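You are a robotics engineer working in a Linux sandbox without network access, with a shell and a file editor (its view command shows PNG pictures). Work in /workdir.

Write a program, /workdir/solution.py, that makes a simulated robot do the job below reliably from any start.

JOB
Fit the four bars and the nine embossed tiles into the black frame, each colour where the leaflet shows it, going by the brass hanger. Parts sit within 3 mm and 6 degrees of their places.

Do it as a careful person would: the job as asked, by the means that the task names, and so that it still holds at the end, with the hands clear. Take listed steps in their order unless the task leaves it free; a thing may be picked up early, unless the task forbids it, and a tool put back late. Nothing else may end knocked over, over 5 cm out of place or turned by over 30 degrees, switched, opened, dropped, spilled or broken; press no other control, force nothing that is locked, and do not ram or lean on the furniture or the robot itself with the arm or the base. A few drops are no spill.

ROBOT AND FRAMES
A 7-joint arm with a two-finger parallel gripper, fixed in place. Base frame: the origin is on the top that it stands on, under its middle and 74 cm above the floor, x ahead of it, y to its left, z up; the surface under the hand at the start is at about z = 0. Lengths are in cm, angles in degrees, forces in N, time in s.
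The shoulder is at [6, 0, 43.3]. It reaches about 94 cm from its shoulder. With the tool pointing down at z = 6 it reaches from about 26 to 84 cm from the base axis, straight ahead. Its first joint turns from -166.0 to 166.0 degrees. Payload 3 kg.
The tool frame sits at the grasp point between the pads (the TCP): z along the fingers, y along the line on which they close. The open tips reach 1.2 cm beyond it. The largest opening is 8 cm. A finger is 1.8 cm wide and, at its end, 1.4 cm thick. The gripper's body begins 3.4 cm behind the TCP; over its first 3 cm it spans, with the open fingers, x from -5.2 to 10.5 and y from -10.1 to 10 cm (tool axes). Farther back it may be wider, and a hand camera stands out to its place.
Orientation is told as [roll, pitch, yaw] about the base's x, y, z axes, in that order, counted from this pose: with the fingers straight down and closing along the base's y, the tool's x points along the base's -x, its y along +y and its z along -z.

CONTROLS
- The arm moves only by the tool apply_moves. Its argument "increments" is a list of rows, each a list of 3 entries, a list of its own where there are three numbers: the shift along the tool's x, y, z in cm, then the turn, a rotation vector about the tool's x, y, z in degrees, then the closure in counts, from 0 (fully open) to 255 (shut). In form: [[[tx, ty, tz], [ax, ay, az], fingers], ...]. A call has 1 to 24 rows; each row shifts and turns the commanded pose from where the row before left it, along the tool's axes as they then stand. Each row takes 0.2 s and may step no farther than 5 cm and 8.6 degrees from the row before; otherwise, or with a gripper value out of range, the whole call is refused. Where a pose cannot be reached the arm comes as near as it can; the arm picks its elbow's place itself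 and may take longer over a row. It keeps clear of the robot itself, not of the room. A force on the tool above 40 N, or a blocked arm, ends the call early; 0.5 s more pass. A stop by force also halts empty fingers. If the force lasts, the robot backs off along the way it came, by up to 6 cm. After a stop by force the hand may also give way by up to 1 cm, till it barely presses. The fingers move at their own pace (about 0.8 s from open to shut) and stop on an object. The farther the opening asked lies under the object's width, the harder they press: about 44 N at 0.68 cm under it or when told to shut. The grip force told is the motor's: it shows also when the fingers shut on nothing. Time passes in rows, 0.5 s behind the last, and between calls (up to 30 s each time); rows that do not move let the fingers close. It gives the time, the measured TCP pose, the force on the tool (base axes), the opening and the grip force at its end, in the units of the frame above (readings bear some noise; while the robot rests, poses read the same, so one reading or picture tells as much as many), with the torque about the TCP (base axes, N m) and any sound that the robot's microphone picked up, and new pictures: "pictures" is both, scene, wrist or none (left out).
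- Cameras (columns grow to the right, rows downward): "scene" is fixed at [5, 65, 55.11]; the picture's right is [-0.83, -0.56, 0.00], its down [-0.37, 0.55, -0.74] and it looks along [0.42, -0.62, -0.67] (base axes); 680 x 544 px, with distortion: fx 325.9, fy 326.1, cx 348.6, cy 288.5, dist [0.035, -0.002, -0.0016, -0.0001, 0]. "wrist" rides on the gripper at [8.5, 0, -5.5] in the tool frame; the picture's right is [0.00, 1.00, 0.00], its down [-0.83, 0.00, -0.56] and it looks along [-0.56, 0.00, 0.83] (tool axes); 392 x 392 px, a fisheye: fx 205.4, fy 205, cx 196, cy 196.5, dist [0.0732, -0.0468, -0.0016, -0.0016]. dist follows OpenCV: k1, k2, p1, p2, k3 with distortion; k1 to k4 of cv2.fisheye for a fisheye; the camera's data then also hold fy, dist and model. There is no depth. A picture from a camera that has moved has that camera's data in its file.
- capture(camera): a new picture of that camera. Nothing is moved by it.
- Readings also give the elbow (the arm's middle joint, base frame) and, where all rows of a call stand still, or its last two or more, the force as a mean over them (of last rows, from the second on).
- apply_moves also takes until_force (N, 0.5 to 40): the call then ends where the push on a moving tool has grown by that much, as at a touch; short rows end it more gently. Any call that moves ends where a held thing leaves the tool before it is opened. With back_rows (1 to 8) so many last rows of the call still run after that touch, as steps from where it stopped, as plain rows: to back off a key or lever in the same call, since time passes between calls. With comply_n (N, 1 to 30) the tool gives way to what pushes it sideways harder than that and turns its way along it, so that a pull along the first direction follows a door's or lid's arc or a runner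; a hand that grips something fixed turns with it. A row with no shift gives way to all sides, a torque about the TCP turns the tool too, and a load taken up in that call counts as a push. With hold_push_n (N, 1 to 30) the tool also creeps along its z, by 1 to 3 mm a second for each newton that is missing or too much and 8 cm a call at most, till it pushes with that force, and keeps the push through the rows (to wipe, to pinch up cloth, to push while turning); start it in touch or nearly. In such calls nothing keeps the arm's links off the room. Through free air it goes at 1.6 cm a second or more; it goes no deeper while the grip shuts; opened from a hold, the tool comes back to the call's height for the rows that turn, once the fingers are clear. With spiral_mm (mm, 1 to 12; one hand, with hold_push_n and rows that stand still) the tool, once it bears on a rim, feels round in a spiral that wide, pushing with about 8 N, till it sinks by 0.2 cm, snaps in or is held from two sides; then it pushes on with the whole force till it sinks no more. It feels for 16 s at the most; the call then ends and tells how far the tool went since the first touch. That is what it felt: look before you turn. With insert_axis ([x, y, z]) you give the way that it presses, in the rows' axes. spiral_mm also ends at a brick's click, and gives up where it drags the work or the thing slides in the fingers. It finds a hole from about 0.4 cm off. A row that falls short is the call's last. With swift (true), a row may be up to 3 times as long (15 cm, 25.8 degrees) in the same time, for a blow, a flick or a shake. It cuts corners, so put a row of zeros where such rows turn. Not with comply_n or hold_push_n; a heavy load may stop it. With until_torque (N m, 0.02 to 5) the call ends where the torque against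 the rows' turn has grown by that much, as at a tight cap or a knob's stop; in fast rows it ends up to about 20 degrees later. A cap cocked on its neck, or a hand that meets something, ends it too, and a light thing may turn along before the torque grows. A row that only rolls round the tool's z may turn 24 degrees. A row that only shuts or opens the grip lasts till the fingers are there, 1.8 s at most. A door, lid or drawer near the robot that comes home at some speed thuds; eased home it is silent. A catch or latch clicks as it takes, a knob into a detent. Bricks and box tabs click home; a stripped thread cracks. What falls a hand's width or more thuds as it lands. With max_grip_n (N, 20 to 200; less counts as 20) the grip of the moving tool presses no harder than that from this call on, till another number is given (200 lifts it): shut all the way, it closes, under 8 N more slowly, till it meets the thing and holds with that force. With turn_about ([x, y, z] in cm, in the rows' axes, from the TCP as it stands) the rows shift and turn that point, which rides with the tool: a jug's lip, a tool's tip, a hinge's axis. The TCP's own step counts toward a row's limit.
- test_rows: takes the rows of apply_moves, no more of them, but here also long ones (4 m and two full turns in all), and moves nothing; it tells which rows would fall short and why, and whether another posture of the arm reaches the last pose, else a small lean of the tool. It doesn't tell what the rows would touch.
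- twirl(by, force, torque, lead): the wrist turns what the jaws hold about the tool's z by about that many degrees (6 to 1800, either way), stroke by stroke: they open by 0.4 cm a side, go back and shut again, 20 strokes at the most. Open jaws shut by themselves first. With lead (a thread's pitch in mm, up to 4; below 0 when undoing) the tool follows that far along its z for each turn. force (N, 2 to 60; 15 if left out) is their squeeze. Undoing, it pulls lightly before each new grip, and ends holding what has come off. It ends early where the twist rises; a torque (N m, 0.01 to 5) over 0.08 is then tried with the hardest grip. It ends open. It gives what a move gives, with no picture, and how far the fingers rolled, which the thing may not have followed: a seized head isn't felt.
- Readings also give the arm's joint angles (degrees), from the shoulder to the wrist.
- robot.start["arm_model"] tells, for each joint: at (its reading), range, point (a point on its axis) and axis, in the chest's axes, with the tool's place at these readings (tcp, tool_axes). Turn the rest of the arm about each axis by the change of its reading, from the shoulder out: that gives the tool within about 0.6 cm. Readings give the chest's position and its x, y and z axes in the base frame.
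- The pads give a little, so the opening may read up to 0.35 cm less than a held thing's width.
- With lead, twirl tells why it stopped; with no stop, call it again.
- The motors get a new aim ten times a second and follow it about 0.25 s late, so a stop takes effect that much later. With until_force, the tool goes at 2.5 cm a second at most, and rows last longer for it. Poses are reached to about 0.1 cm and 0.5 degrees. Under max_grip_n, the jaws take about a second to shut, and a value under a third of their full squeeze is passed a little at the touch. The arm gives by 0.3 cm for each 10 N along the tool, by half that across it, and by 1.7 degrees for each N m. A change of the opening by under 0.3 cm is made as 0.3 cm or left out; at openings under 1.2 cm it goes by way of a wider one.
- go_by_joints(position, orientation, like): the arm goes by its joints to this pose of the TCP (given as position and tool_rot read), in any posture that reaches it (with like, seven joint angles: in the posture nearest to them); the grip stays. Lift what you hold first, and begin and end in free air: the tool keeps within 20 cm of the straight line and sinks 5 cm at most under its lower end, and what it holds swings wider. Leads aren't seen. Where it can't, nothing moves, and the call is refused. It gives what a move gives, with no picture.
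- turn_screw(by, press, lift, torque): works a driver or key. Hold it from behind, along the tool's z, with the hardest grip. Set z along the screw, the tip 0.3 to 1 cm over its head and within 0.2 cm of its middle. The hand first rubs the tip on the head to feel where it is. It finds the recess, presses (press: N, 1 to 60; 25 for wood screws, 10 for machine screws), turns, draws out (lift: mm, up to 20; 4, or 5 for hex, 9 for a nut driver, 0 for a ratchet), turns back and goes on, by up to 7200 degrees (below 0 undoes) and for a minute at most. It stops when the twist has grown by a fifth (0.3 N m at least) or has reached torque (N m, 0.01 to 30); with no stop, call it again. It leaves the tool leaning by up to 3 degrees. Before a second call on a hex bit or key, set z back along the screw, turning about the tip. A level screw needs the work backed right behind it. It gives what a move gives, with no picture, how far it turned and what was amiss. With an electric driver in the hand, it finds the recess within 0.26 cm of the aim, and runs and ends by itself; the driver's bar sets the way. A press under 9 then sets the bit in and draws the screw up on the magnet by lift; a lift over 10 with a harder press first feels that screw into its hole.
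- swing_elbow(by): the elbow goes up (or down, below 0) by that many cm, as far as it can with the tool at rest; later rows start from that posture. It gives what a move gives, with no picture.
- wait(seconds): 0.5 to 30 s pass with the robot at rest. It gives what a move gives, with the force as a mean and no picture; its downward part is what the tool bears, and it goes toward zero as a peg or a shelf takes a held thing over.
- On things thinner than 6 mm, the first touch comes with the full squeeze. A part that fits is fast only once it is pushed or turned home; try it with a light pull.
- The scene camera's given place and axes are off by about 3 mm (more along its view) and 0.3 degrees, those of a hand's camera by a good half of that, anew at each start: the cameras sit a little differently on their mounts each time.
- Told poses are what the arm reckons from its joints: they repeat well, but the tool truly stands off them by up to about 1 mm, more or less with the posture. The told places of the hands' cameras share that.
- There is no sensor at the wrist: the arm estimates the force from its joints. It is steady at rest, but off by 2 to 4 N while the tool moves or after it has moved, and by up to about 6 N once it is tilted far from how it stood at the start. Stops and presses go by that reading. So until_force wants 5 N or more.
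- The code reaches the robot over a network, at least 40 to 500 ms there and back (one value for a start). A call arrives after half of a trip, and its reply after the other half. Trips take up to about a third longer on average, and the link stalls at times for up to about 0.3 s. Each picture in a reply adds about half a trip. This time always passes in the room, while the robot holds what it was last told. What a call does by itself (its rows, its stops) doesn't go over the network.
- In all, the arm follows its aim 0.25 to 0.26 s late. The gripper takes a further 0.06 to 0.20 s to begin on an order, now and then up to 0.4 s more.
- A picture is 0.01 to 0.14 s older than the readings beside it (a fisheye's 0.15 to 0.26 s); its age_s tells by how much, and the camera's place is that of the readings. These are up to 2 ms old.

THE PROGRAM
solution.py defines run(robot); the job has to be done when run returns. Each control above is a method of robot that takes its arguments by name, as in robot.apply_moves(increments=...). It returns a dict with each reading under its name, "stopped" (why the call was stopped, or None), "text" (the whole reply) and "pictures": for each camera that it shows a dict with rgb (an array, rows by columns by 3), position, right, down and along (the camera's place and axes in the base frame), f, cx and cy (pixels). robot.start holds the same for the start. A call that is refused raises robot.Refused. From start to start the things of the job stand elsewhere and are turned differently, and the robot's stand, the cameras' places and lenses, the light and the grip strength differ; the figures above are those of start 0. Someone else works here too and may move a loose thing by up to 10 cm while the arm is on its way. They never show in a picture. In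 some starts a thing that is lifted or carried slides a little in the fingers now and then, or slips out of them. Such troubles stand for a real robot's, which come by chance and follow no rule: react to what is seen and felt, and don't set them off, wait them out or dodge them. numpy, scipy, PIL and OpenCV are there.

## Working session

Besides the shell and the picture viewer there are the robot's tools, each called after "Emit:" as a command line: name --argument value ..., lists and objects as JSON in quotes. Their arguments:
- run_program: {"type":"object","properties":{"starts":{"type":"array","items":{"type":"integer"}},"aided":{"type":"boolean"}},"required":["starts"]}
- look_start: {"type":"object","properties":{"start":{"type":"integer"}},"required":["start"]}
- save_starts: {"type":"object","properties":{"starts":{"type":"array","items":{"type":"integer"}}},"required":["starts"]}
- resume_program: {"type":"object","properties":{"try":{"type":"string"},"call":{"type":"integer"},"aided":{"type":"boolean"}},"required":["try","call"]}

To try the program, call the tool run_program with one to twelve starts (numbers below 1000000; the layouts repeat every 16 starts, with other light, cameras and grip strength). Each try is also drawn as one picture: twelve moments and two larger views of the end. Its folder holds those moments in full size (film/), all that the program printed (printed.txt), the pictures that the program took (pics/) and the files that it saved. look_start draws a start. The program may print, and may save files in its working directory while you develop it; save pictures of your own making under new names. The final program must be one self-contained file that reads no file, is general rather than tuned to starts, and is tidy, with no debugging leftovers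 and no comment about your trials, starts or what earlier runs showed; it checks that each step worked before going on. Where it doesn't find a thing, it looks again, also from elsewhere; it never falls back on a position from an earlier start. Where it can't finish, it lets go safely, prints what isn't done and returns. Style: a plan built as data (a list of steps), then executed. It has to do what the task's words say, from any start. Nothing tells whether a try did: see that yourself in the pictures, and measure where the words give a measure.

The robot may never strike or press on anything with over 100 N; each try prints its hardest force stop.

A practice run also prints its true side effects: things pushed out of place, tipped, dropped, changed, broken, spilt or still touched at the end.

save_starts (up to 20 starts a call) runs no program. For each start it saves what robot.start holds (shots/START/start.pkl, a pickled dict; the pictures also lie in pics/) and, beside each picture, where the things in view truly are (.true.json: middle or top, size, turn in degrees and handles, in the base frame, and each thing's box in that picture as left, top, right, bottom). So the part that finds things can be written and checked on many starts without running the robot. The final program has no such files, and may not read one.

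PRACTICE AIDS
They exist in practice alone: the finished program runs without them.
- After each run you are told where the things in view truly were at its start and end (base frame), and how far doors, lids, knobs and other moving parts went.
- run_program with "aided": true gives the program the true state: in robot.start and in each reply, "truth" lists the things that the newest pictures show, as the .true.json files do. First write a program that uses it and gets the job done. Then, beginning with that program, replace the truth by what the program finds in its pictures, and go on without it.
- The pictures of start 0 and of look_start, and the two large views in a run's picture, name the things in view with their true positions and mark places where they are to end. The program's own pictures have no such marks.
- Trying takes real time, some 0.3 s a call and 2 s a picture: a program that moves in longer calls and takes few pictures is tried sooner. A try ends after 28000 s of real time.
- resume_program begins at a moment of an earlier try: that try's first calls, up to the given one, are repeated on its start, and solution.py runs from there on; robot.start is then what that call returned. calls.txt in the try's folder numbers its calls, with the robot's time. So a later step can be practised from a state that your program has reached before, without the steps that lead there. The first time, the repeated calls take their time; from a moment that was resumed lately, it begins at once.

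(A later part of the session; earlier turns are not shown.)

View /workdir/v/sc0.png

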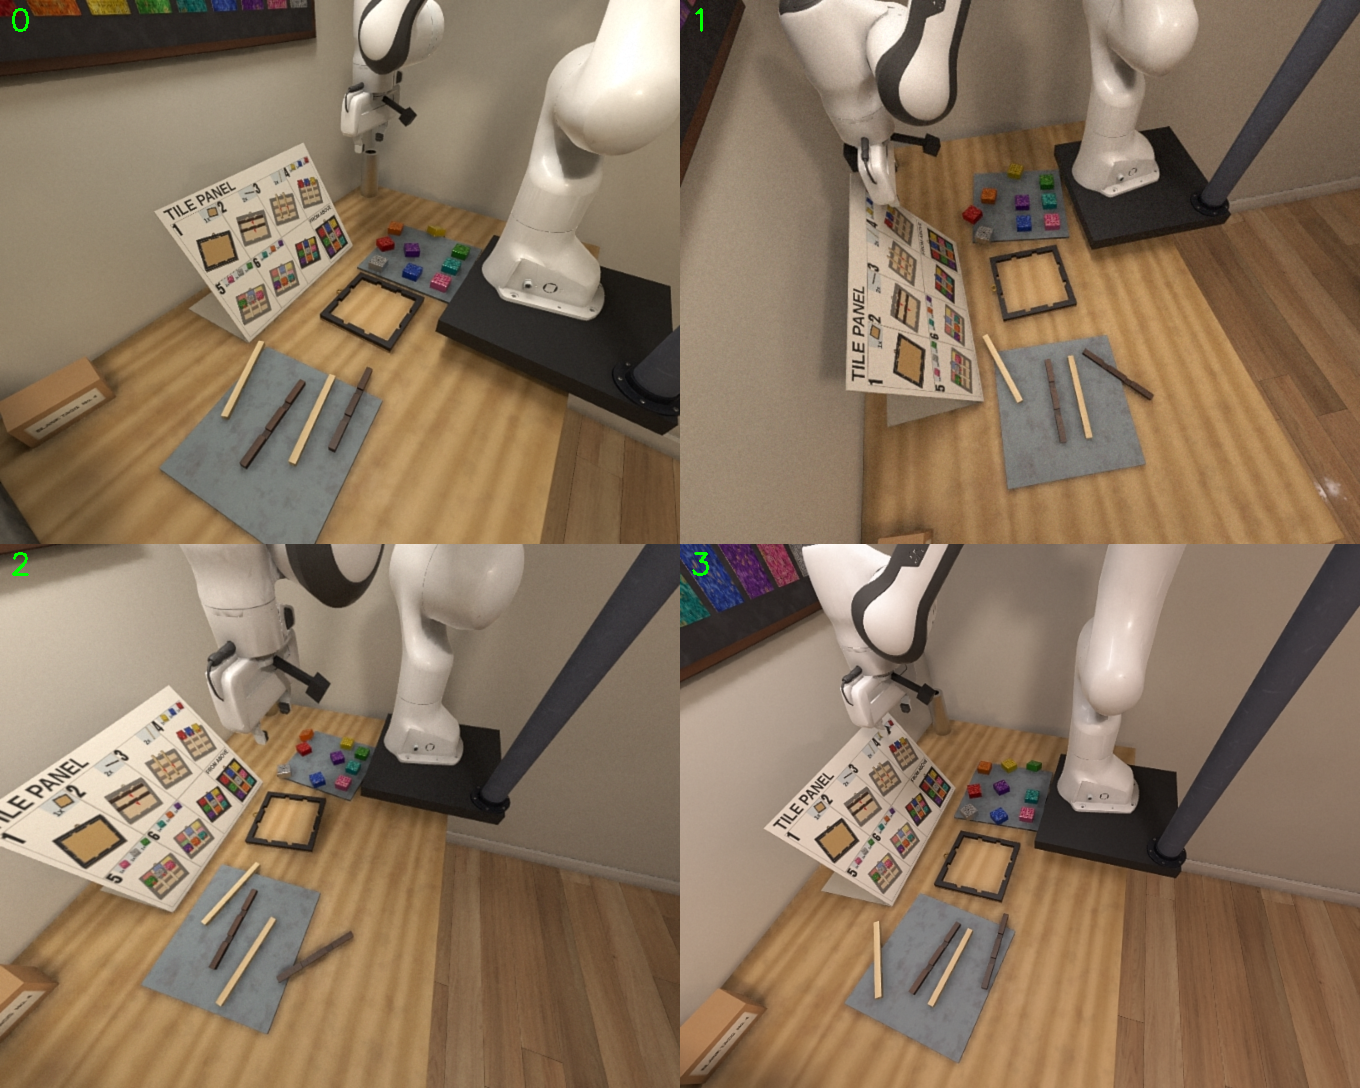

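View /workdir/v/sc1.png

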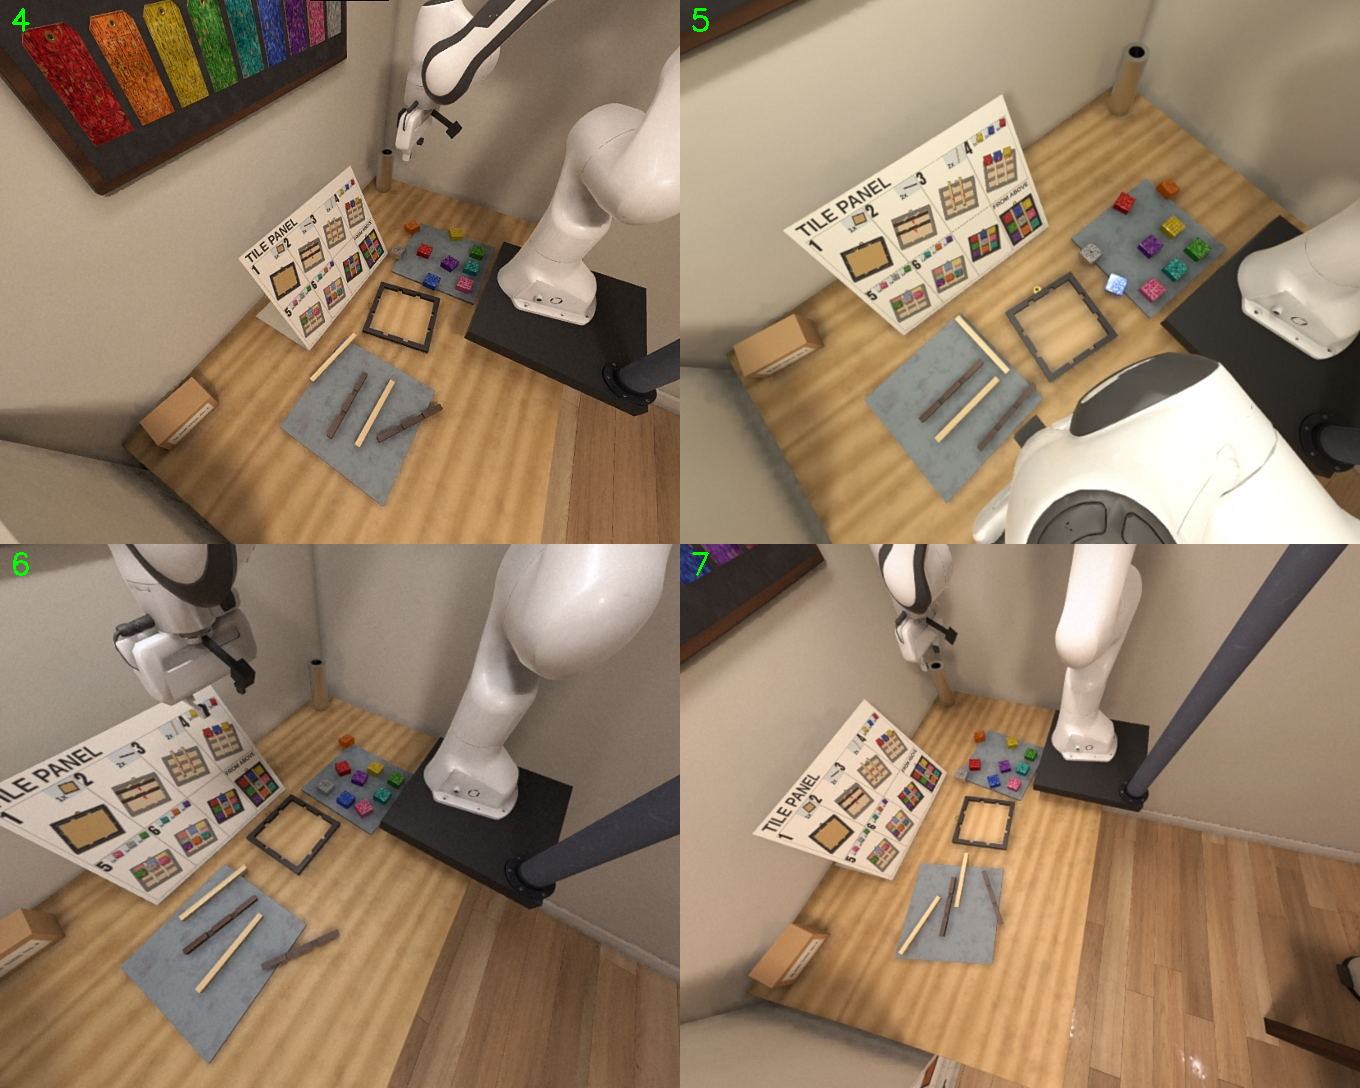

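View /workdir/v/sc2.png

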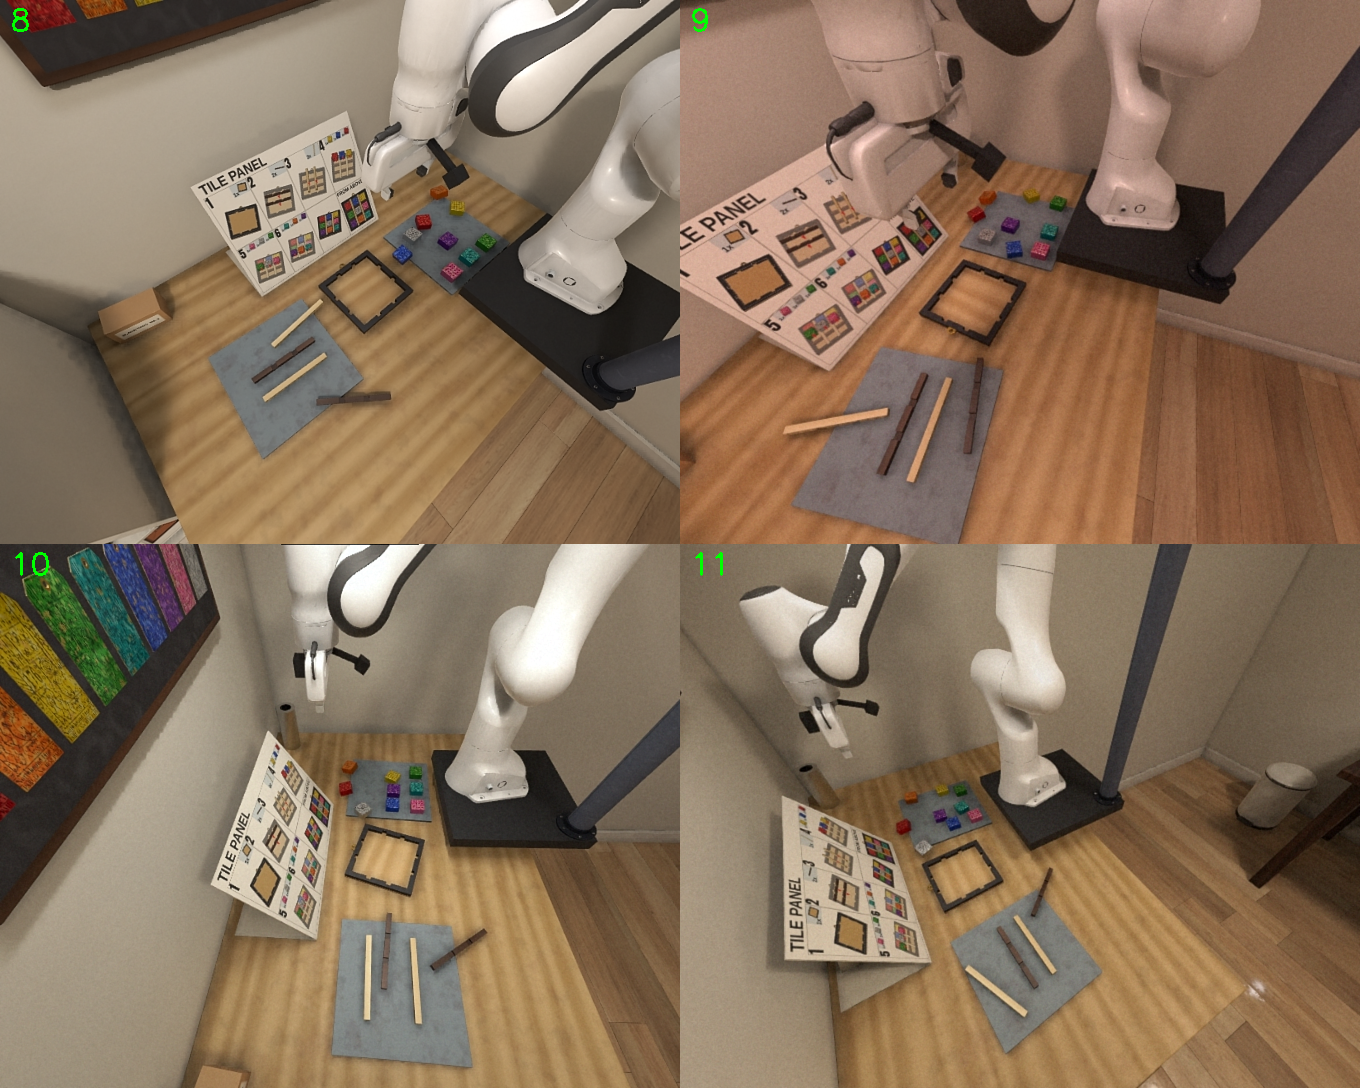

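View /workdir/v/sc3.png

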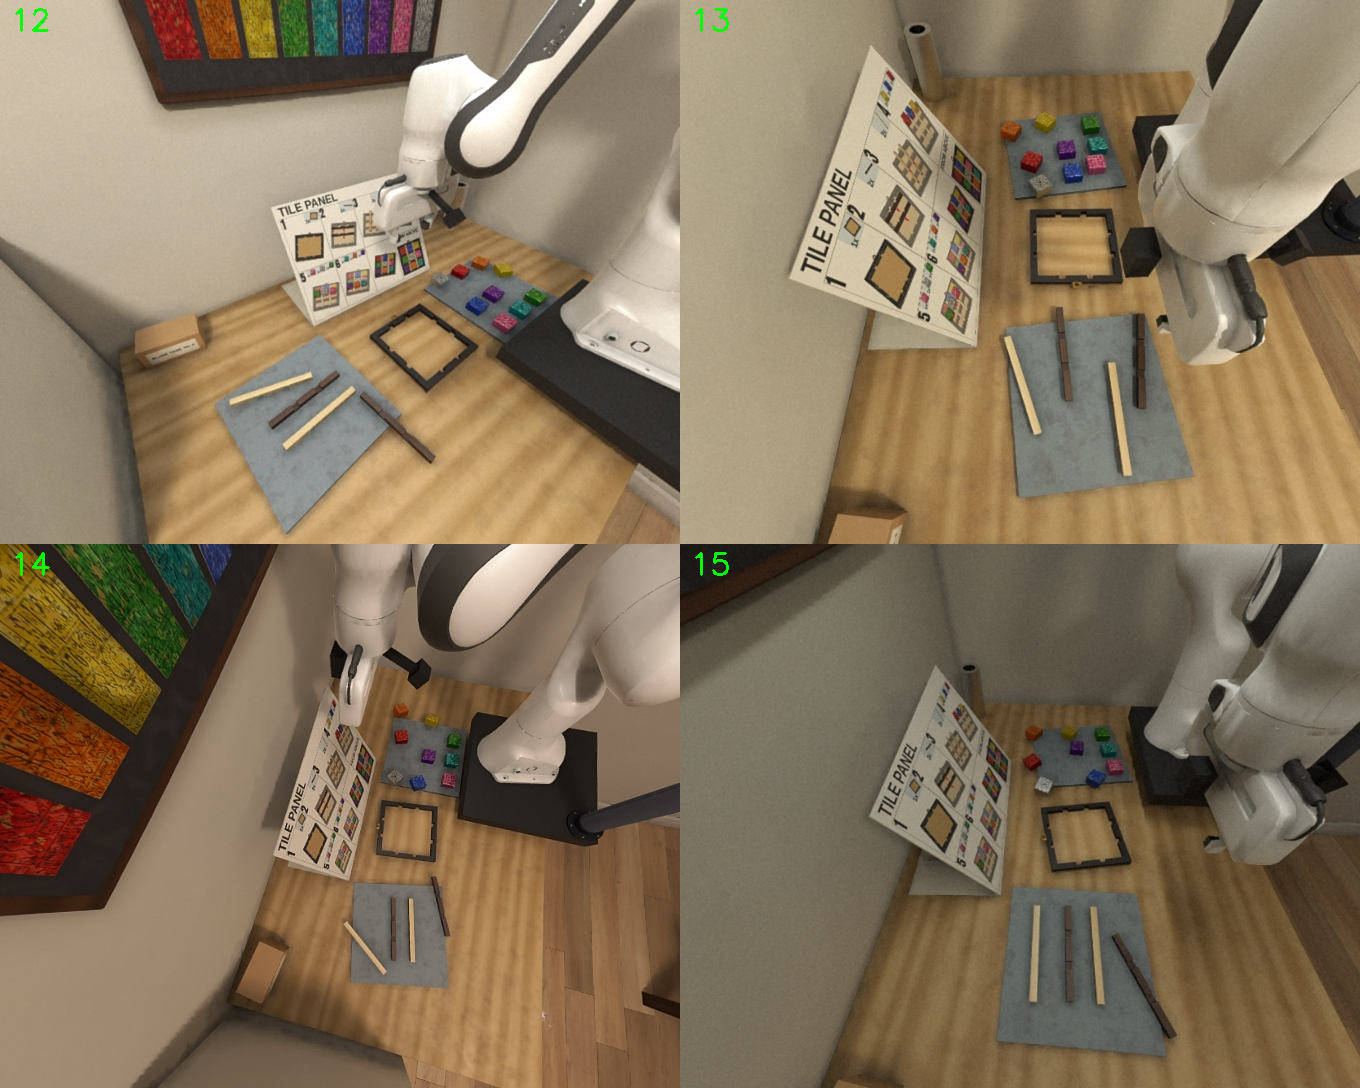

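```bash
cd /workdir; cat > base.py <<'EOF'
import numpy as np, cv2, pickle
from scipy.spatial.transform import Rotation as Rot
R0 = np.diag([-1., 1., -1.])
def rot_of(rpy): return Rot.from_euler('xyz', rpy, degrees=True).as_matrix() @ R0
def rpy_of(R): return Rot.from_matrix(R @ R0).as_euler('xyz', degrees=True)
CAM = np.array([8.5, 0, -5.5])
class Arm:
    def __init__(s, robot):
        s.r = robot; s.last = robot.start
        s.p = np.array(robot.start['position'], float); s.R = rot_of(robot.start['tool_rot']); s.g = 0; s.n = 0
    def rows(s, p, R, step=4.5, ang=8.0, g=None):
        g = s.g if g is None else g
        d = np.array(p, float) - s.p; rv = Rot.from_matrix(s.R.T @ R).as_rotvec()
        n = max(1, int(np.ceil(max(np.linalg.norm(d) / step, np.degrees(np.linalg.norm(rv)) / ang))))
        out = []
        for i in range(n):
            Ri = s.R @ Rot.from_rotvec(rv * i / n).as_matrix()
            out.append([list(map(float, Ri.T @ d / n)), list(map(float, np.degrees(rv) / n)), int(g)])
        s.p = np.array(p, float); s.R = R; s.g = g
        return out
    def go(s, p, R=None, g=None, step=4.5, **kw):
        rows = s.rows(p, s.R if R is None else R, g=g, step=step)
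        for i in range(0, len(rows), 24):
            s.last = s.r.apply_moves(increments=rows[i:i + 24], **kw)
        print('go', np.round(p, 2), np.round(rpy_of(s.R), 1), '->', s.last['position'], s.last['tool_rot'], s.last['stopped'], s.last['joint angles'], s.last['wrist_force'], s.last['opening'], s.last['time_s'])
        return s.last
    def snap(s, name, cam='wrist'):
        s.r.wait(seconds=0.5)
        o = s.r.capture(camera=cam)
        pickle.dump(o, open(name + '.pkl', 'wb'))
        return o
EOF
cat base.py > solution.py; cat >> solution.py <<'EOF'
def run(robot):
    T = {t['name']: t for t in robot.start['truth']}
    a = Arm(robot)
    a.go([48, -7, 36]); 
    a.go([34, 20, 36])
    o = a.snap('a0'); print(o['text']); print({k: v for k, v in o.items() if k not in ('pictures', 'text', 'truth')})
    # leaflet
    R = rot_of([0, -25, 0])
    for i, (y, x, z) in enumerate([(20, 40, 24), (30, 45, 24), (10, 45, 24), (30, 41, 15), (10, 41, 15), (5, 43, 12)]):
        a.go([x, y, z], R); a.snap('leaf%d' % i)
    a.go([36, 17.7, 20], rot_of([0, 0, 0])); a.snap('fr0')
    a.go([33, 17.7, 10], rot_of([0, 0, 0])); a.snap('fr1')
    a.go([36, 17.7, 14], rot_of([0, 30, 0])); a.snap('fr2')
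    a.go([38, 17.7, 6], rot_of([0, 0, 0])); a.snap('fr3')
    a.go([30, 45, 14], rot_of([0, 0, 0])); a.snap('bar0')
    a.go([30, 48, 6], rot_of([0, 0, 0])); a.snap('bar1')
    a.go([38, 48, 5], rot_of([0, 0, 0])); a.snap('bar2')
    a.go([33, -5, 16], rot_of([0, 0, 0])); a.snap('t0')
    a.go([38, -5, 7], rot_of([0, 0, 0])); a.snap('t1')
    a.go([33, -18, 7], rot_of([0, 0, 0])); a.snap('t2')
    print(robot.test_rows(increments=[[[10, 0, 0], [0, 0, 0], 0], [[0, 0, 3], [0, 0, 0], 0]]))
EOF
```

```text
(no output)
```

Emit:
run_program --starts '[0]' --aided true

```text
start 0: the program ran to its end; ended at 55 s after 53 calls; force stops 0; side effects: none; picture: runs/003_start0/film.png
truly, at the start (base frame, cm): tile frame middle [31.1, 17.7, 0.9], turned -88.0 degrees; dark bar middle [20.9, 40.7, 1.4], turned -80.0 degrees; dark bar middle [30.2, 50.1, 1.4], turned -83.0 degrees; pale bar middle [25.2, 45.9, 1.4], turned 104.0 degrees; pale bar middle [40.8, 47.2, 1.4], turned 114.0 degrees; purple embossed tile middle [33.0, -6.9, 1.9], turned -56.0 degrees; orange embossed tile middle [42.0, -14.3, 1.9], turned 14.0 degrees; teal embossed tile middle [21.1, -6.0, 1.9], turned -88.0 degrees; green embossed tile middle [21.4, -13.6, 1.9], turned -88.0 degrees; silver embossed tile middle [37.5, 3.6, 1.9], turned -177.0 degrees; pink embossed tile middle [20.9, 1.6, 1.9], turned -88.0 degrees; red embossed tile middle [40.5, -5.4, 1.9], turned 147.0 degrees; blue embossed tile middle [28.5, 1.8, 1.9], turned -88.0 degrees; yellow embossed tile middle [31.4, -20.2, 1.8], turned -121.0 degrees; inked tile board middle [29.7, -6.7, 0.4], turned -88.0 degrees; tile panel leaflet middle [57.6, 20.2, 13.3], turned -87.0 degrees
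truly, at the end (base frame, cm): tile frame middle [31.1, 17.7, 0.9], turned -88.0 degrees; dark bar middle [20.9, 40.7, 1.4], turned -80.0 degrees; dark bar middle [30.2, 50.1, 1.4], turned -83.0 degrees; pale bar middle [25.2, 45.9, 1.4], turned 104.0 degrees; pale bar middle [40.8, 47.2, 1.4], turned 114.0 degrees; purple embossed tile middle [33.0, -6.9, 1.9], turned -56.0 degrees; orange embossed tile middle [42.0, -14.3, 1.9], turned 14.0 degrees; teal embossed tile middle [21.1, -6.0, 1.9], turned -88.0 degrees; green embossed tile middle [21.4, -13.6, 1.9], turned -88.0 degrees; silver embossed tile middle [37.5, 3.6, 1.9], turned -177.0 degrees; pink embossed tile middle [20.9, 1.6, 1.9], turned -88.0 degrees; red embossed tile middle [40.5, -5.4, 1.9], turned 147.0 degrees; blue embossed tile middle [28.5, 1.8, 1.9], turned -88.0 degrees; yellow embossed tile middle [31.4, -20.2, 1.8], turned -121.0 degrees; inked tile board middle [29.7, -6.7, 0.4], turned -88.0 degrees; craft foil roll middle [63.0, -33.0, 7.5], turned 90.0 degrees
0.1] None [30.0, 33.0, -20.8, 149.7, 95.8, 11.2, -83.6] [-0.9, 1.9, -0.5] 7.99 50.7
go [ 33 -18   7] [0. 0. 0.] -> [33.05, -18.07, 7.05] [0.2, -0.3, 0.2] None [18.1, 36.5, -32.1, 150.1, 97.3, 18.8, -106.4] [-0.3, 0.5, 1.9] 7.99 53.4
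{'stopped': None, 'text': 'every row is in reach', 'every row is in reach': '', 'truth': [{'name': 'tile frame', 'centre': [31.1, 17.7, 0.9], 'size': [17.8, 19.1, 1.8], 'yaw': -88.0, 'tilt': 0, 'foot_top_z': [0.0, 1.8]}, {'name': 'dark bar', 'centre': [20.9, 40.7, 1.4], 'size': [16.3, 1.2, 1.2], 'yaw': -80.0, 'tilt': 0, 'foot_top_z': [0.8, 2.0]}, {'name': 'dark bar', 'centre': [30.2, 50.1, 1.4], 'size': [16.3, 1.2, 1.2], 'yaw': -83.0, 'tilt': 0, 'foot_top_z': [0.8, 2.0]}, {'name': 'pale bar', 'centre': [25.2, 45.9, 1.4], 'size': [16.3, 1.2, 1.2], 'yaw': 104.0, 'tilt': 0, 'foot_top_z': [0.8, 2.0]}, {'name': 'pale bar', 'centre': [40.8, 47.2, 1.4], 'size': [16.3, 1.2, 1.2], 'yaw': 114.0, 'tilt': 0, 'foot_top_z': [0.8, 2.0]}, {'name': 'purple embossed tile', 'centre': [33.0, -6.9, 1.9], 'size': [4.0, 4.0, 2.2], 'yaw': -56.0, 'tilt': 0, 'foot_top_z': [0.8, 3.0]}, {'name': 'orange embossed tile', 'centre': [42.0, -14.3, 1.9], 'size': [4.0, 4.0, 2.2], 'yaw': 14.0, 'tilt': 0, 'foot_top_z': [0.8, 3.0]}, {'name': 'teal embossed tile', 'centre': [21.1, -6.0, 1.9], 'size': [4.0, 4.0, 2.2], 'yaw': -88.0, 'tilt': 0, 'foot_top_z': [0.8, 3.0]}, {'name': 'green embossed tile', 'centre': [21.4, -13.6, 1.9], 'size': [4.0, 4.0, 2.2], 'yaw': -88.0, 'tilt': 0, 'foot_top_z': [0.8, 3.0]}, {'name': 'silver embossed tile', 'centre': [37.5, 3.6, 1.9], 'size': [4.0, 4.0, 2.2], 'yaw': -177.0, 'tilt': 0, 'foot_top_z': [0.8, 3.0]}, {'name': 'pink embossed tile', 'centre': [20.9, 1.6, 1.9], 'size': [4.0, 4.0, 2.2], 'yaw': -88.0, 'tilt': 0, 'foot_top_z': [0.8, 3.0]}, {'name': 'red embossed tile', 'centre': [40.5, -5.4, 1.9], 'size': [4.0, 4.0, 2.2], 'yaw': 147.0, 'tilt': 0, 'foot_top_z': [0.8, 3.0]}, {'name': 'blue embossed tile', 'centre': [28.5, 1.8, 1.9], 'size': [4.0, 4.0, 2.2], 'yaw': -88.0, 'tilt':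 0, 'foot_top_z': [0.8, 3.0]}, {'name': 'yellow embossed tile', 'centre': [31.4, -20.2, 1.8], 'size': [4.0, 4.0, 2.2], 'yaw': -121.0, 'tilt': 17, 'foot_top_z': [-0.1, 3.6]}, {'name': 'inked tile board', 'centre': [29.7, -6.7, 0.4], 'size': [26.0, 26.0, 0.8], 'yaw': -88.0, 'tilt': 0, 'foot_top_z': [0.0, 0.8]}, {'name': 'craft foil roll', 'centre': [63.0, -33.0, 7.5], 'size': [6.2, 5.9, 15.0], 'yaw': 90.0, 'tilt': 0, 'foot_top_z': [0.0, 15.0]}], 'pictures': {}}
```

```bash
cd /workdir; ls -R runs/003_start0 | head -80; cat runs/003_start0/printed.txt | cut -c1-400; cat runs/003_start0/calls.txt | head -20
```

```text
runs/003_start0:
a0.pkl
bar0.pkl
bar1.pkl
bar2.pkl
calls.txt
film
film.png
fr0.pkl
fr1.pkl
fr2.pkl
fr3.pkl
leaf0.pkl
leaf1.pkl
leaf2.pkl
leaf3.pkl
leaf4.pkl
leaf5.pkl
pics
printed.txt
solution.py
t0.pkl
t1.pkl
t2.pkl

runs/003_start0/film:
00_0s.png
01_6s.png
02_11s.png
03_17s.png
04_23s.png
05_28s.png
06_28s.png
07_34s.png
08_40s.png
09_48s.png
10_53s.png
11_55s.png

runs/003_start0/pics:
000_scene.json
000_scene.png
000_wrist.json
000_wrist.png
004_wrist.json
004_wrist.png
008_wrist.json
008_wrist.png
011_wrist.json
011_wrist.png
015_wrist.json
015_wrist.png
018_wrist.json
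018_wrist.png
022_wrist.json
022_wrist.png
025_wrist.json
025_wrist.png
029_wrist.json
029_wrist.png
032_wrist.json
032_wrist.png
036_wrist.json
036_wrist.png
039_wrist.json
039_wrist.png
043_wrist.json
043_wrist.png
046_wrist.json
046_wrist.png
050_wrist.json
050_wrist.png
054_wrist.json
054_wrist.png
057_wrist.json
057_wrist.png
061_wrist.json
061_wrist.png
go [48 -7 36] [0. 0. 0.] -> [47.97, -7.01, 35.99] [0.0, -0.1, 0.0] None [19.5, -17.6, -29.0, 146.8, -11.2, 49.2, -1.0] [-0.1, 0.6, 0.4] 7.99 1.0
go [34 20 36] [0. 0. 0.] -> [33.94, 19.97, 35.99] [-0.2, -0.2, -0.1] None [35.8, -31.4, -0.2, 160.6, -0.5, 50.8, 36.0] [0.7, 0.7, 0.3] 7.99 3.0
taken
{'stopped': None, 'taken': ''}
go [40 20 24] [  0. -25.   0.] -> [39.99, 20.03, 24.04] [-0.2, -25.0, 0.0] None [-18.4, -5.0, 41.6, 159.7, -80.5, 6.8, 102.9] [-0.3, 1.1, 0.2] 7.99 5.9
go [45 30 24] [  0. -25.   0.] -> [44.91, 30.02, 23.98] [-0.5, -24.7, 0.1] None [-10.7, 11.9, 45.5, 143.2, -73.4, 22.8, 100.5] [-0.9, 0.7, 0.4] 7.99 8.3
go [45 10 24] [  0. -25.   0.] -> [44.96, 9.98, 24.07] [0.0, -25.0, 0.1] None [-26.4, -0.2, 28.9, 155.3, -98.8, 0.9, 100.9] [-0.5, 0.8, 0.9] 7.99 11.3
go [41 30 15] [  0. -25.   0.] -> [40.93, 30.02, 15.02] [-0.3, -24.9, 0.1] None [-31.7, 50.5, 67.1, 143.3, -109.4, 54.9, 118.5] [-0.9, 0.4, 2.0] 7.99 14.2
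go [41 10 15] [  0. -25.   0.] -> [40.91, 10.02, 15.07] [0.0, -24.9, 0.1] None [-73.1, 44.2, 68.8, 159.2, -126.9, 41.0, 105.8] [-0.7, 1.2, 1.0] 7.99 17.2
go [43  5 12] [  0. -25.   0.] -> [42.97, 4.95, 11.98] [0.0, -24.9, 0.2] None [-76.8, 50.4, 60.3, 154.8, -134.4, 39.7, 98.9] [-1.1, 0.7, 1.8] 7.99 19.4
go [36.  17.7 20. ] [0. 0. 0.] -> [35.93, 17.67, 20.09] [0.1, 0.1, -0.2] None [-70.8, 44.8, 85.4, 158.8, -73.7, 47.0, 79.8] [-0.3, 0.3, -1.1] 7.99 22.1
go [33.  17.7 10. ] [0. 0. 0.] -> [33.0, 17.64, 10.05] [0.2, 0.0, -0.2] None [-51.3, 50.8, 58.9, 155.1, -98.3, 41.8, 96.4] [-0.7, 0.8, -0.3] 7.99 24.5
go [36.  17.7 14. ] [ 0. 30.  0.] -> [35.94, 17.71, 14.05] [0.1, 29.9, 0.3] None [-54.3, 58.8, 67.6, 141.7, -52.0, 63.0, 61.0] [-0.6, -0.4, 0.9] 7.99 27.3
go [38.  17.7  6. ] [0. 0. 0.] -> [37.95, 17.67, 6.06] [-0.2, 0.1, 0.2] None [-42.8, 54.9, 50.4, 144.8, -98.4, 39.8, 92.7] [-0.1, 1.1, 0.7] 7.99 29.9
go [30 45 14] [0. 0. 0.] -> [30.15, 44.91, 14.04] [-0.2, 0.1, 0.2] None [-8.6, 62.8, 66.7, 127.0, -79.1, 56.4, 109.2] [0.1, 0.8, 1.6] 7.99 33.9
go [30 48  6] [0. 0. 0.] -> [30.0, 48.01, 6.1] [0.1, -0.2, 0.1] None [1.6, 71.3, 57.7, 117.0, -86.3, 53.4, 111.8] [-0.8, 0.4, 0.5] 7.99 36.9
go [38 48  5] [0. 0. 0.] -> [37.91, 48.08, 5.06] [0.1, -0.2, 0.1] None [0.0, 74.0, 56.5, 108.2, -83.4, 53.8, 101.2] [0.0, 0.1, 1.1] 7.99 39.8
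go [33 -5 16] [0. 0. 0.] -> [33.02, -5.09, 16.13] [0.1, -0.2, 0.1] None [62.4, 4.6, -58.8, 173.6, 46.5, 5.5, -42.8] [-0.2, 0.9, 0.0] 7.99 47.7
go [38 -5  7] [0. 0. 0.] -> [38.04, -5.05, 7.1] [0.1, -0.2, 0.1] None [30.0, 33.0, -20.8, 149.7, 95.8, 11.2, -83.6] [-0.9, 1.9, -0.5] 7.99 50.7
go [ 33 -18   7] [0. 0. 0.] -> [33.05, -18.07, 7.05] [0.2, -0.3, 0.2] None [18.1, 36.5, -32.1, 150.1, 97.3, 18.8, -106.4] [-0.3, 0.5, 1.9] 7.99 53.4
{'stopped': None, 'text': 'every row is in reach', 'every row is in reach': '', 'truth': [{'name': 'tile frame', 'centre': [31.1, 17.7, 0.9], 'size': [17.8, 19.1, 1.8], 'yaw': -88.0, 'tilt': 0, 'foot_top_z': [0.0, 1.8]}, {'name': 'dark bar', 'centre': [20.9, 40.7, 1.4], 'size': [16.3, 1.2, 1.2], 'yaw': -80.0, 'tilt': 0, 'foot_top_z': [0.8, 2.0]}, {'name': 'dark bar', 'centre': [30.2, 50.1, 1.4], '
1 1.0 s apply_moves
2 3.0 s apply_moves
3 4.0 s wait
4 4.1 s capture
5 5.9 s apply_moves
6 7.0 s wait
7 7.1 s capture
8 8.3 s apply_moves
9 9.4 s wait
10 9.5 s capture
11 11.3 s apply_moves
12 12.4 s wait
13 12.5 s capture
14 14.2 s apply_moves
15 15.3 s wait
16 15.4 s capture
17 17.2 s apply_moves
18 18.3 s wait
19 18.4 s capture
20 19.4 s apply_moves
```

View /workdir/runs/003_start0/film.png

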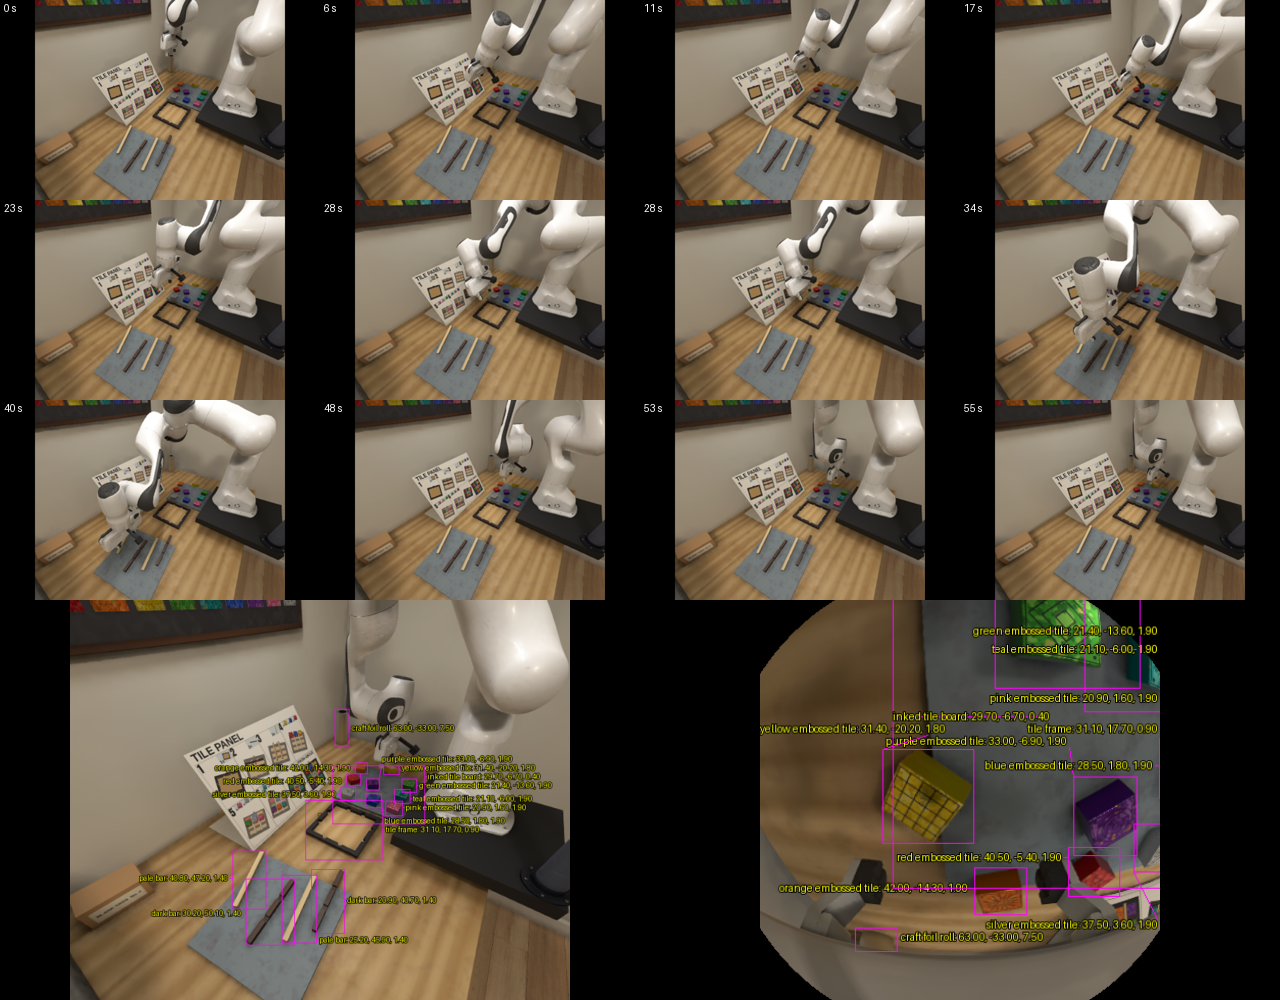

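```bash
cd /workdir; cat > mont.py <<'EOF'
import sys, pickle, cv2, numpy as np
def load(f):
    if f.endswith('.png'): return cv2.imread(f)
    o = pickle.load(open(f, 'rb')); p = o['pictures']; p = p.get('wrist', p.get('scene'))
    return p['rgb'][:, :, ::-1].copy()
def mont(out, ims, cols=2, s=2, rot=True):
    ims = [cv2.resize(i[::-1, ::-1] if rot else i, None, fx=s, fy=s, interpolation=cv2.INTER_CUBIC) for i in ims]
    while len(ims) % cols: ims.append(ims[0] * 0)
    cv2.imwrite(out, np.vstack([np.hstack(ims[i:i + cols]) for i in range(0, len(ims), cols)]))
if __name__ == '__main__':
    mont(sys.argv[1], [load(f) for f in sys.argv[4:]], int(sys.argv[2]), float(sys.argv[3]))
EOF
d=runs/003_start0; python3 mont.py v/a.png 2 2 $d/leaf{1,2,3,4}.pkl;  python3 mont.py v/b.png 2 2 $d/fr{0,1,2,3}.pkl;  python3 mont.py v/c.png 2 2 $d/bar{0,1,2}.pkl $d/leaf5.pkl; python3 mont.py v/d.png 2 2 $d/t{0,1,2}.pkl $d/a0.pkl
```

```text
(no output)
```

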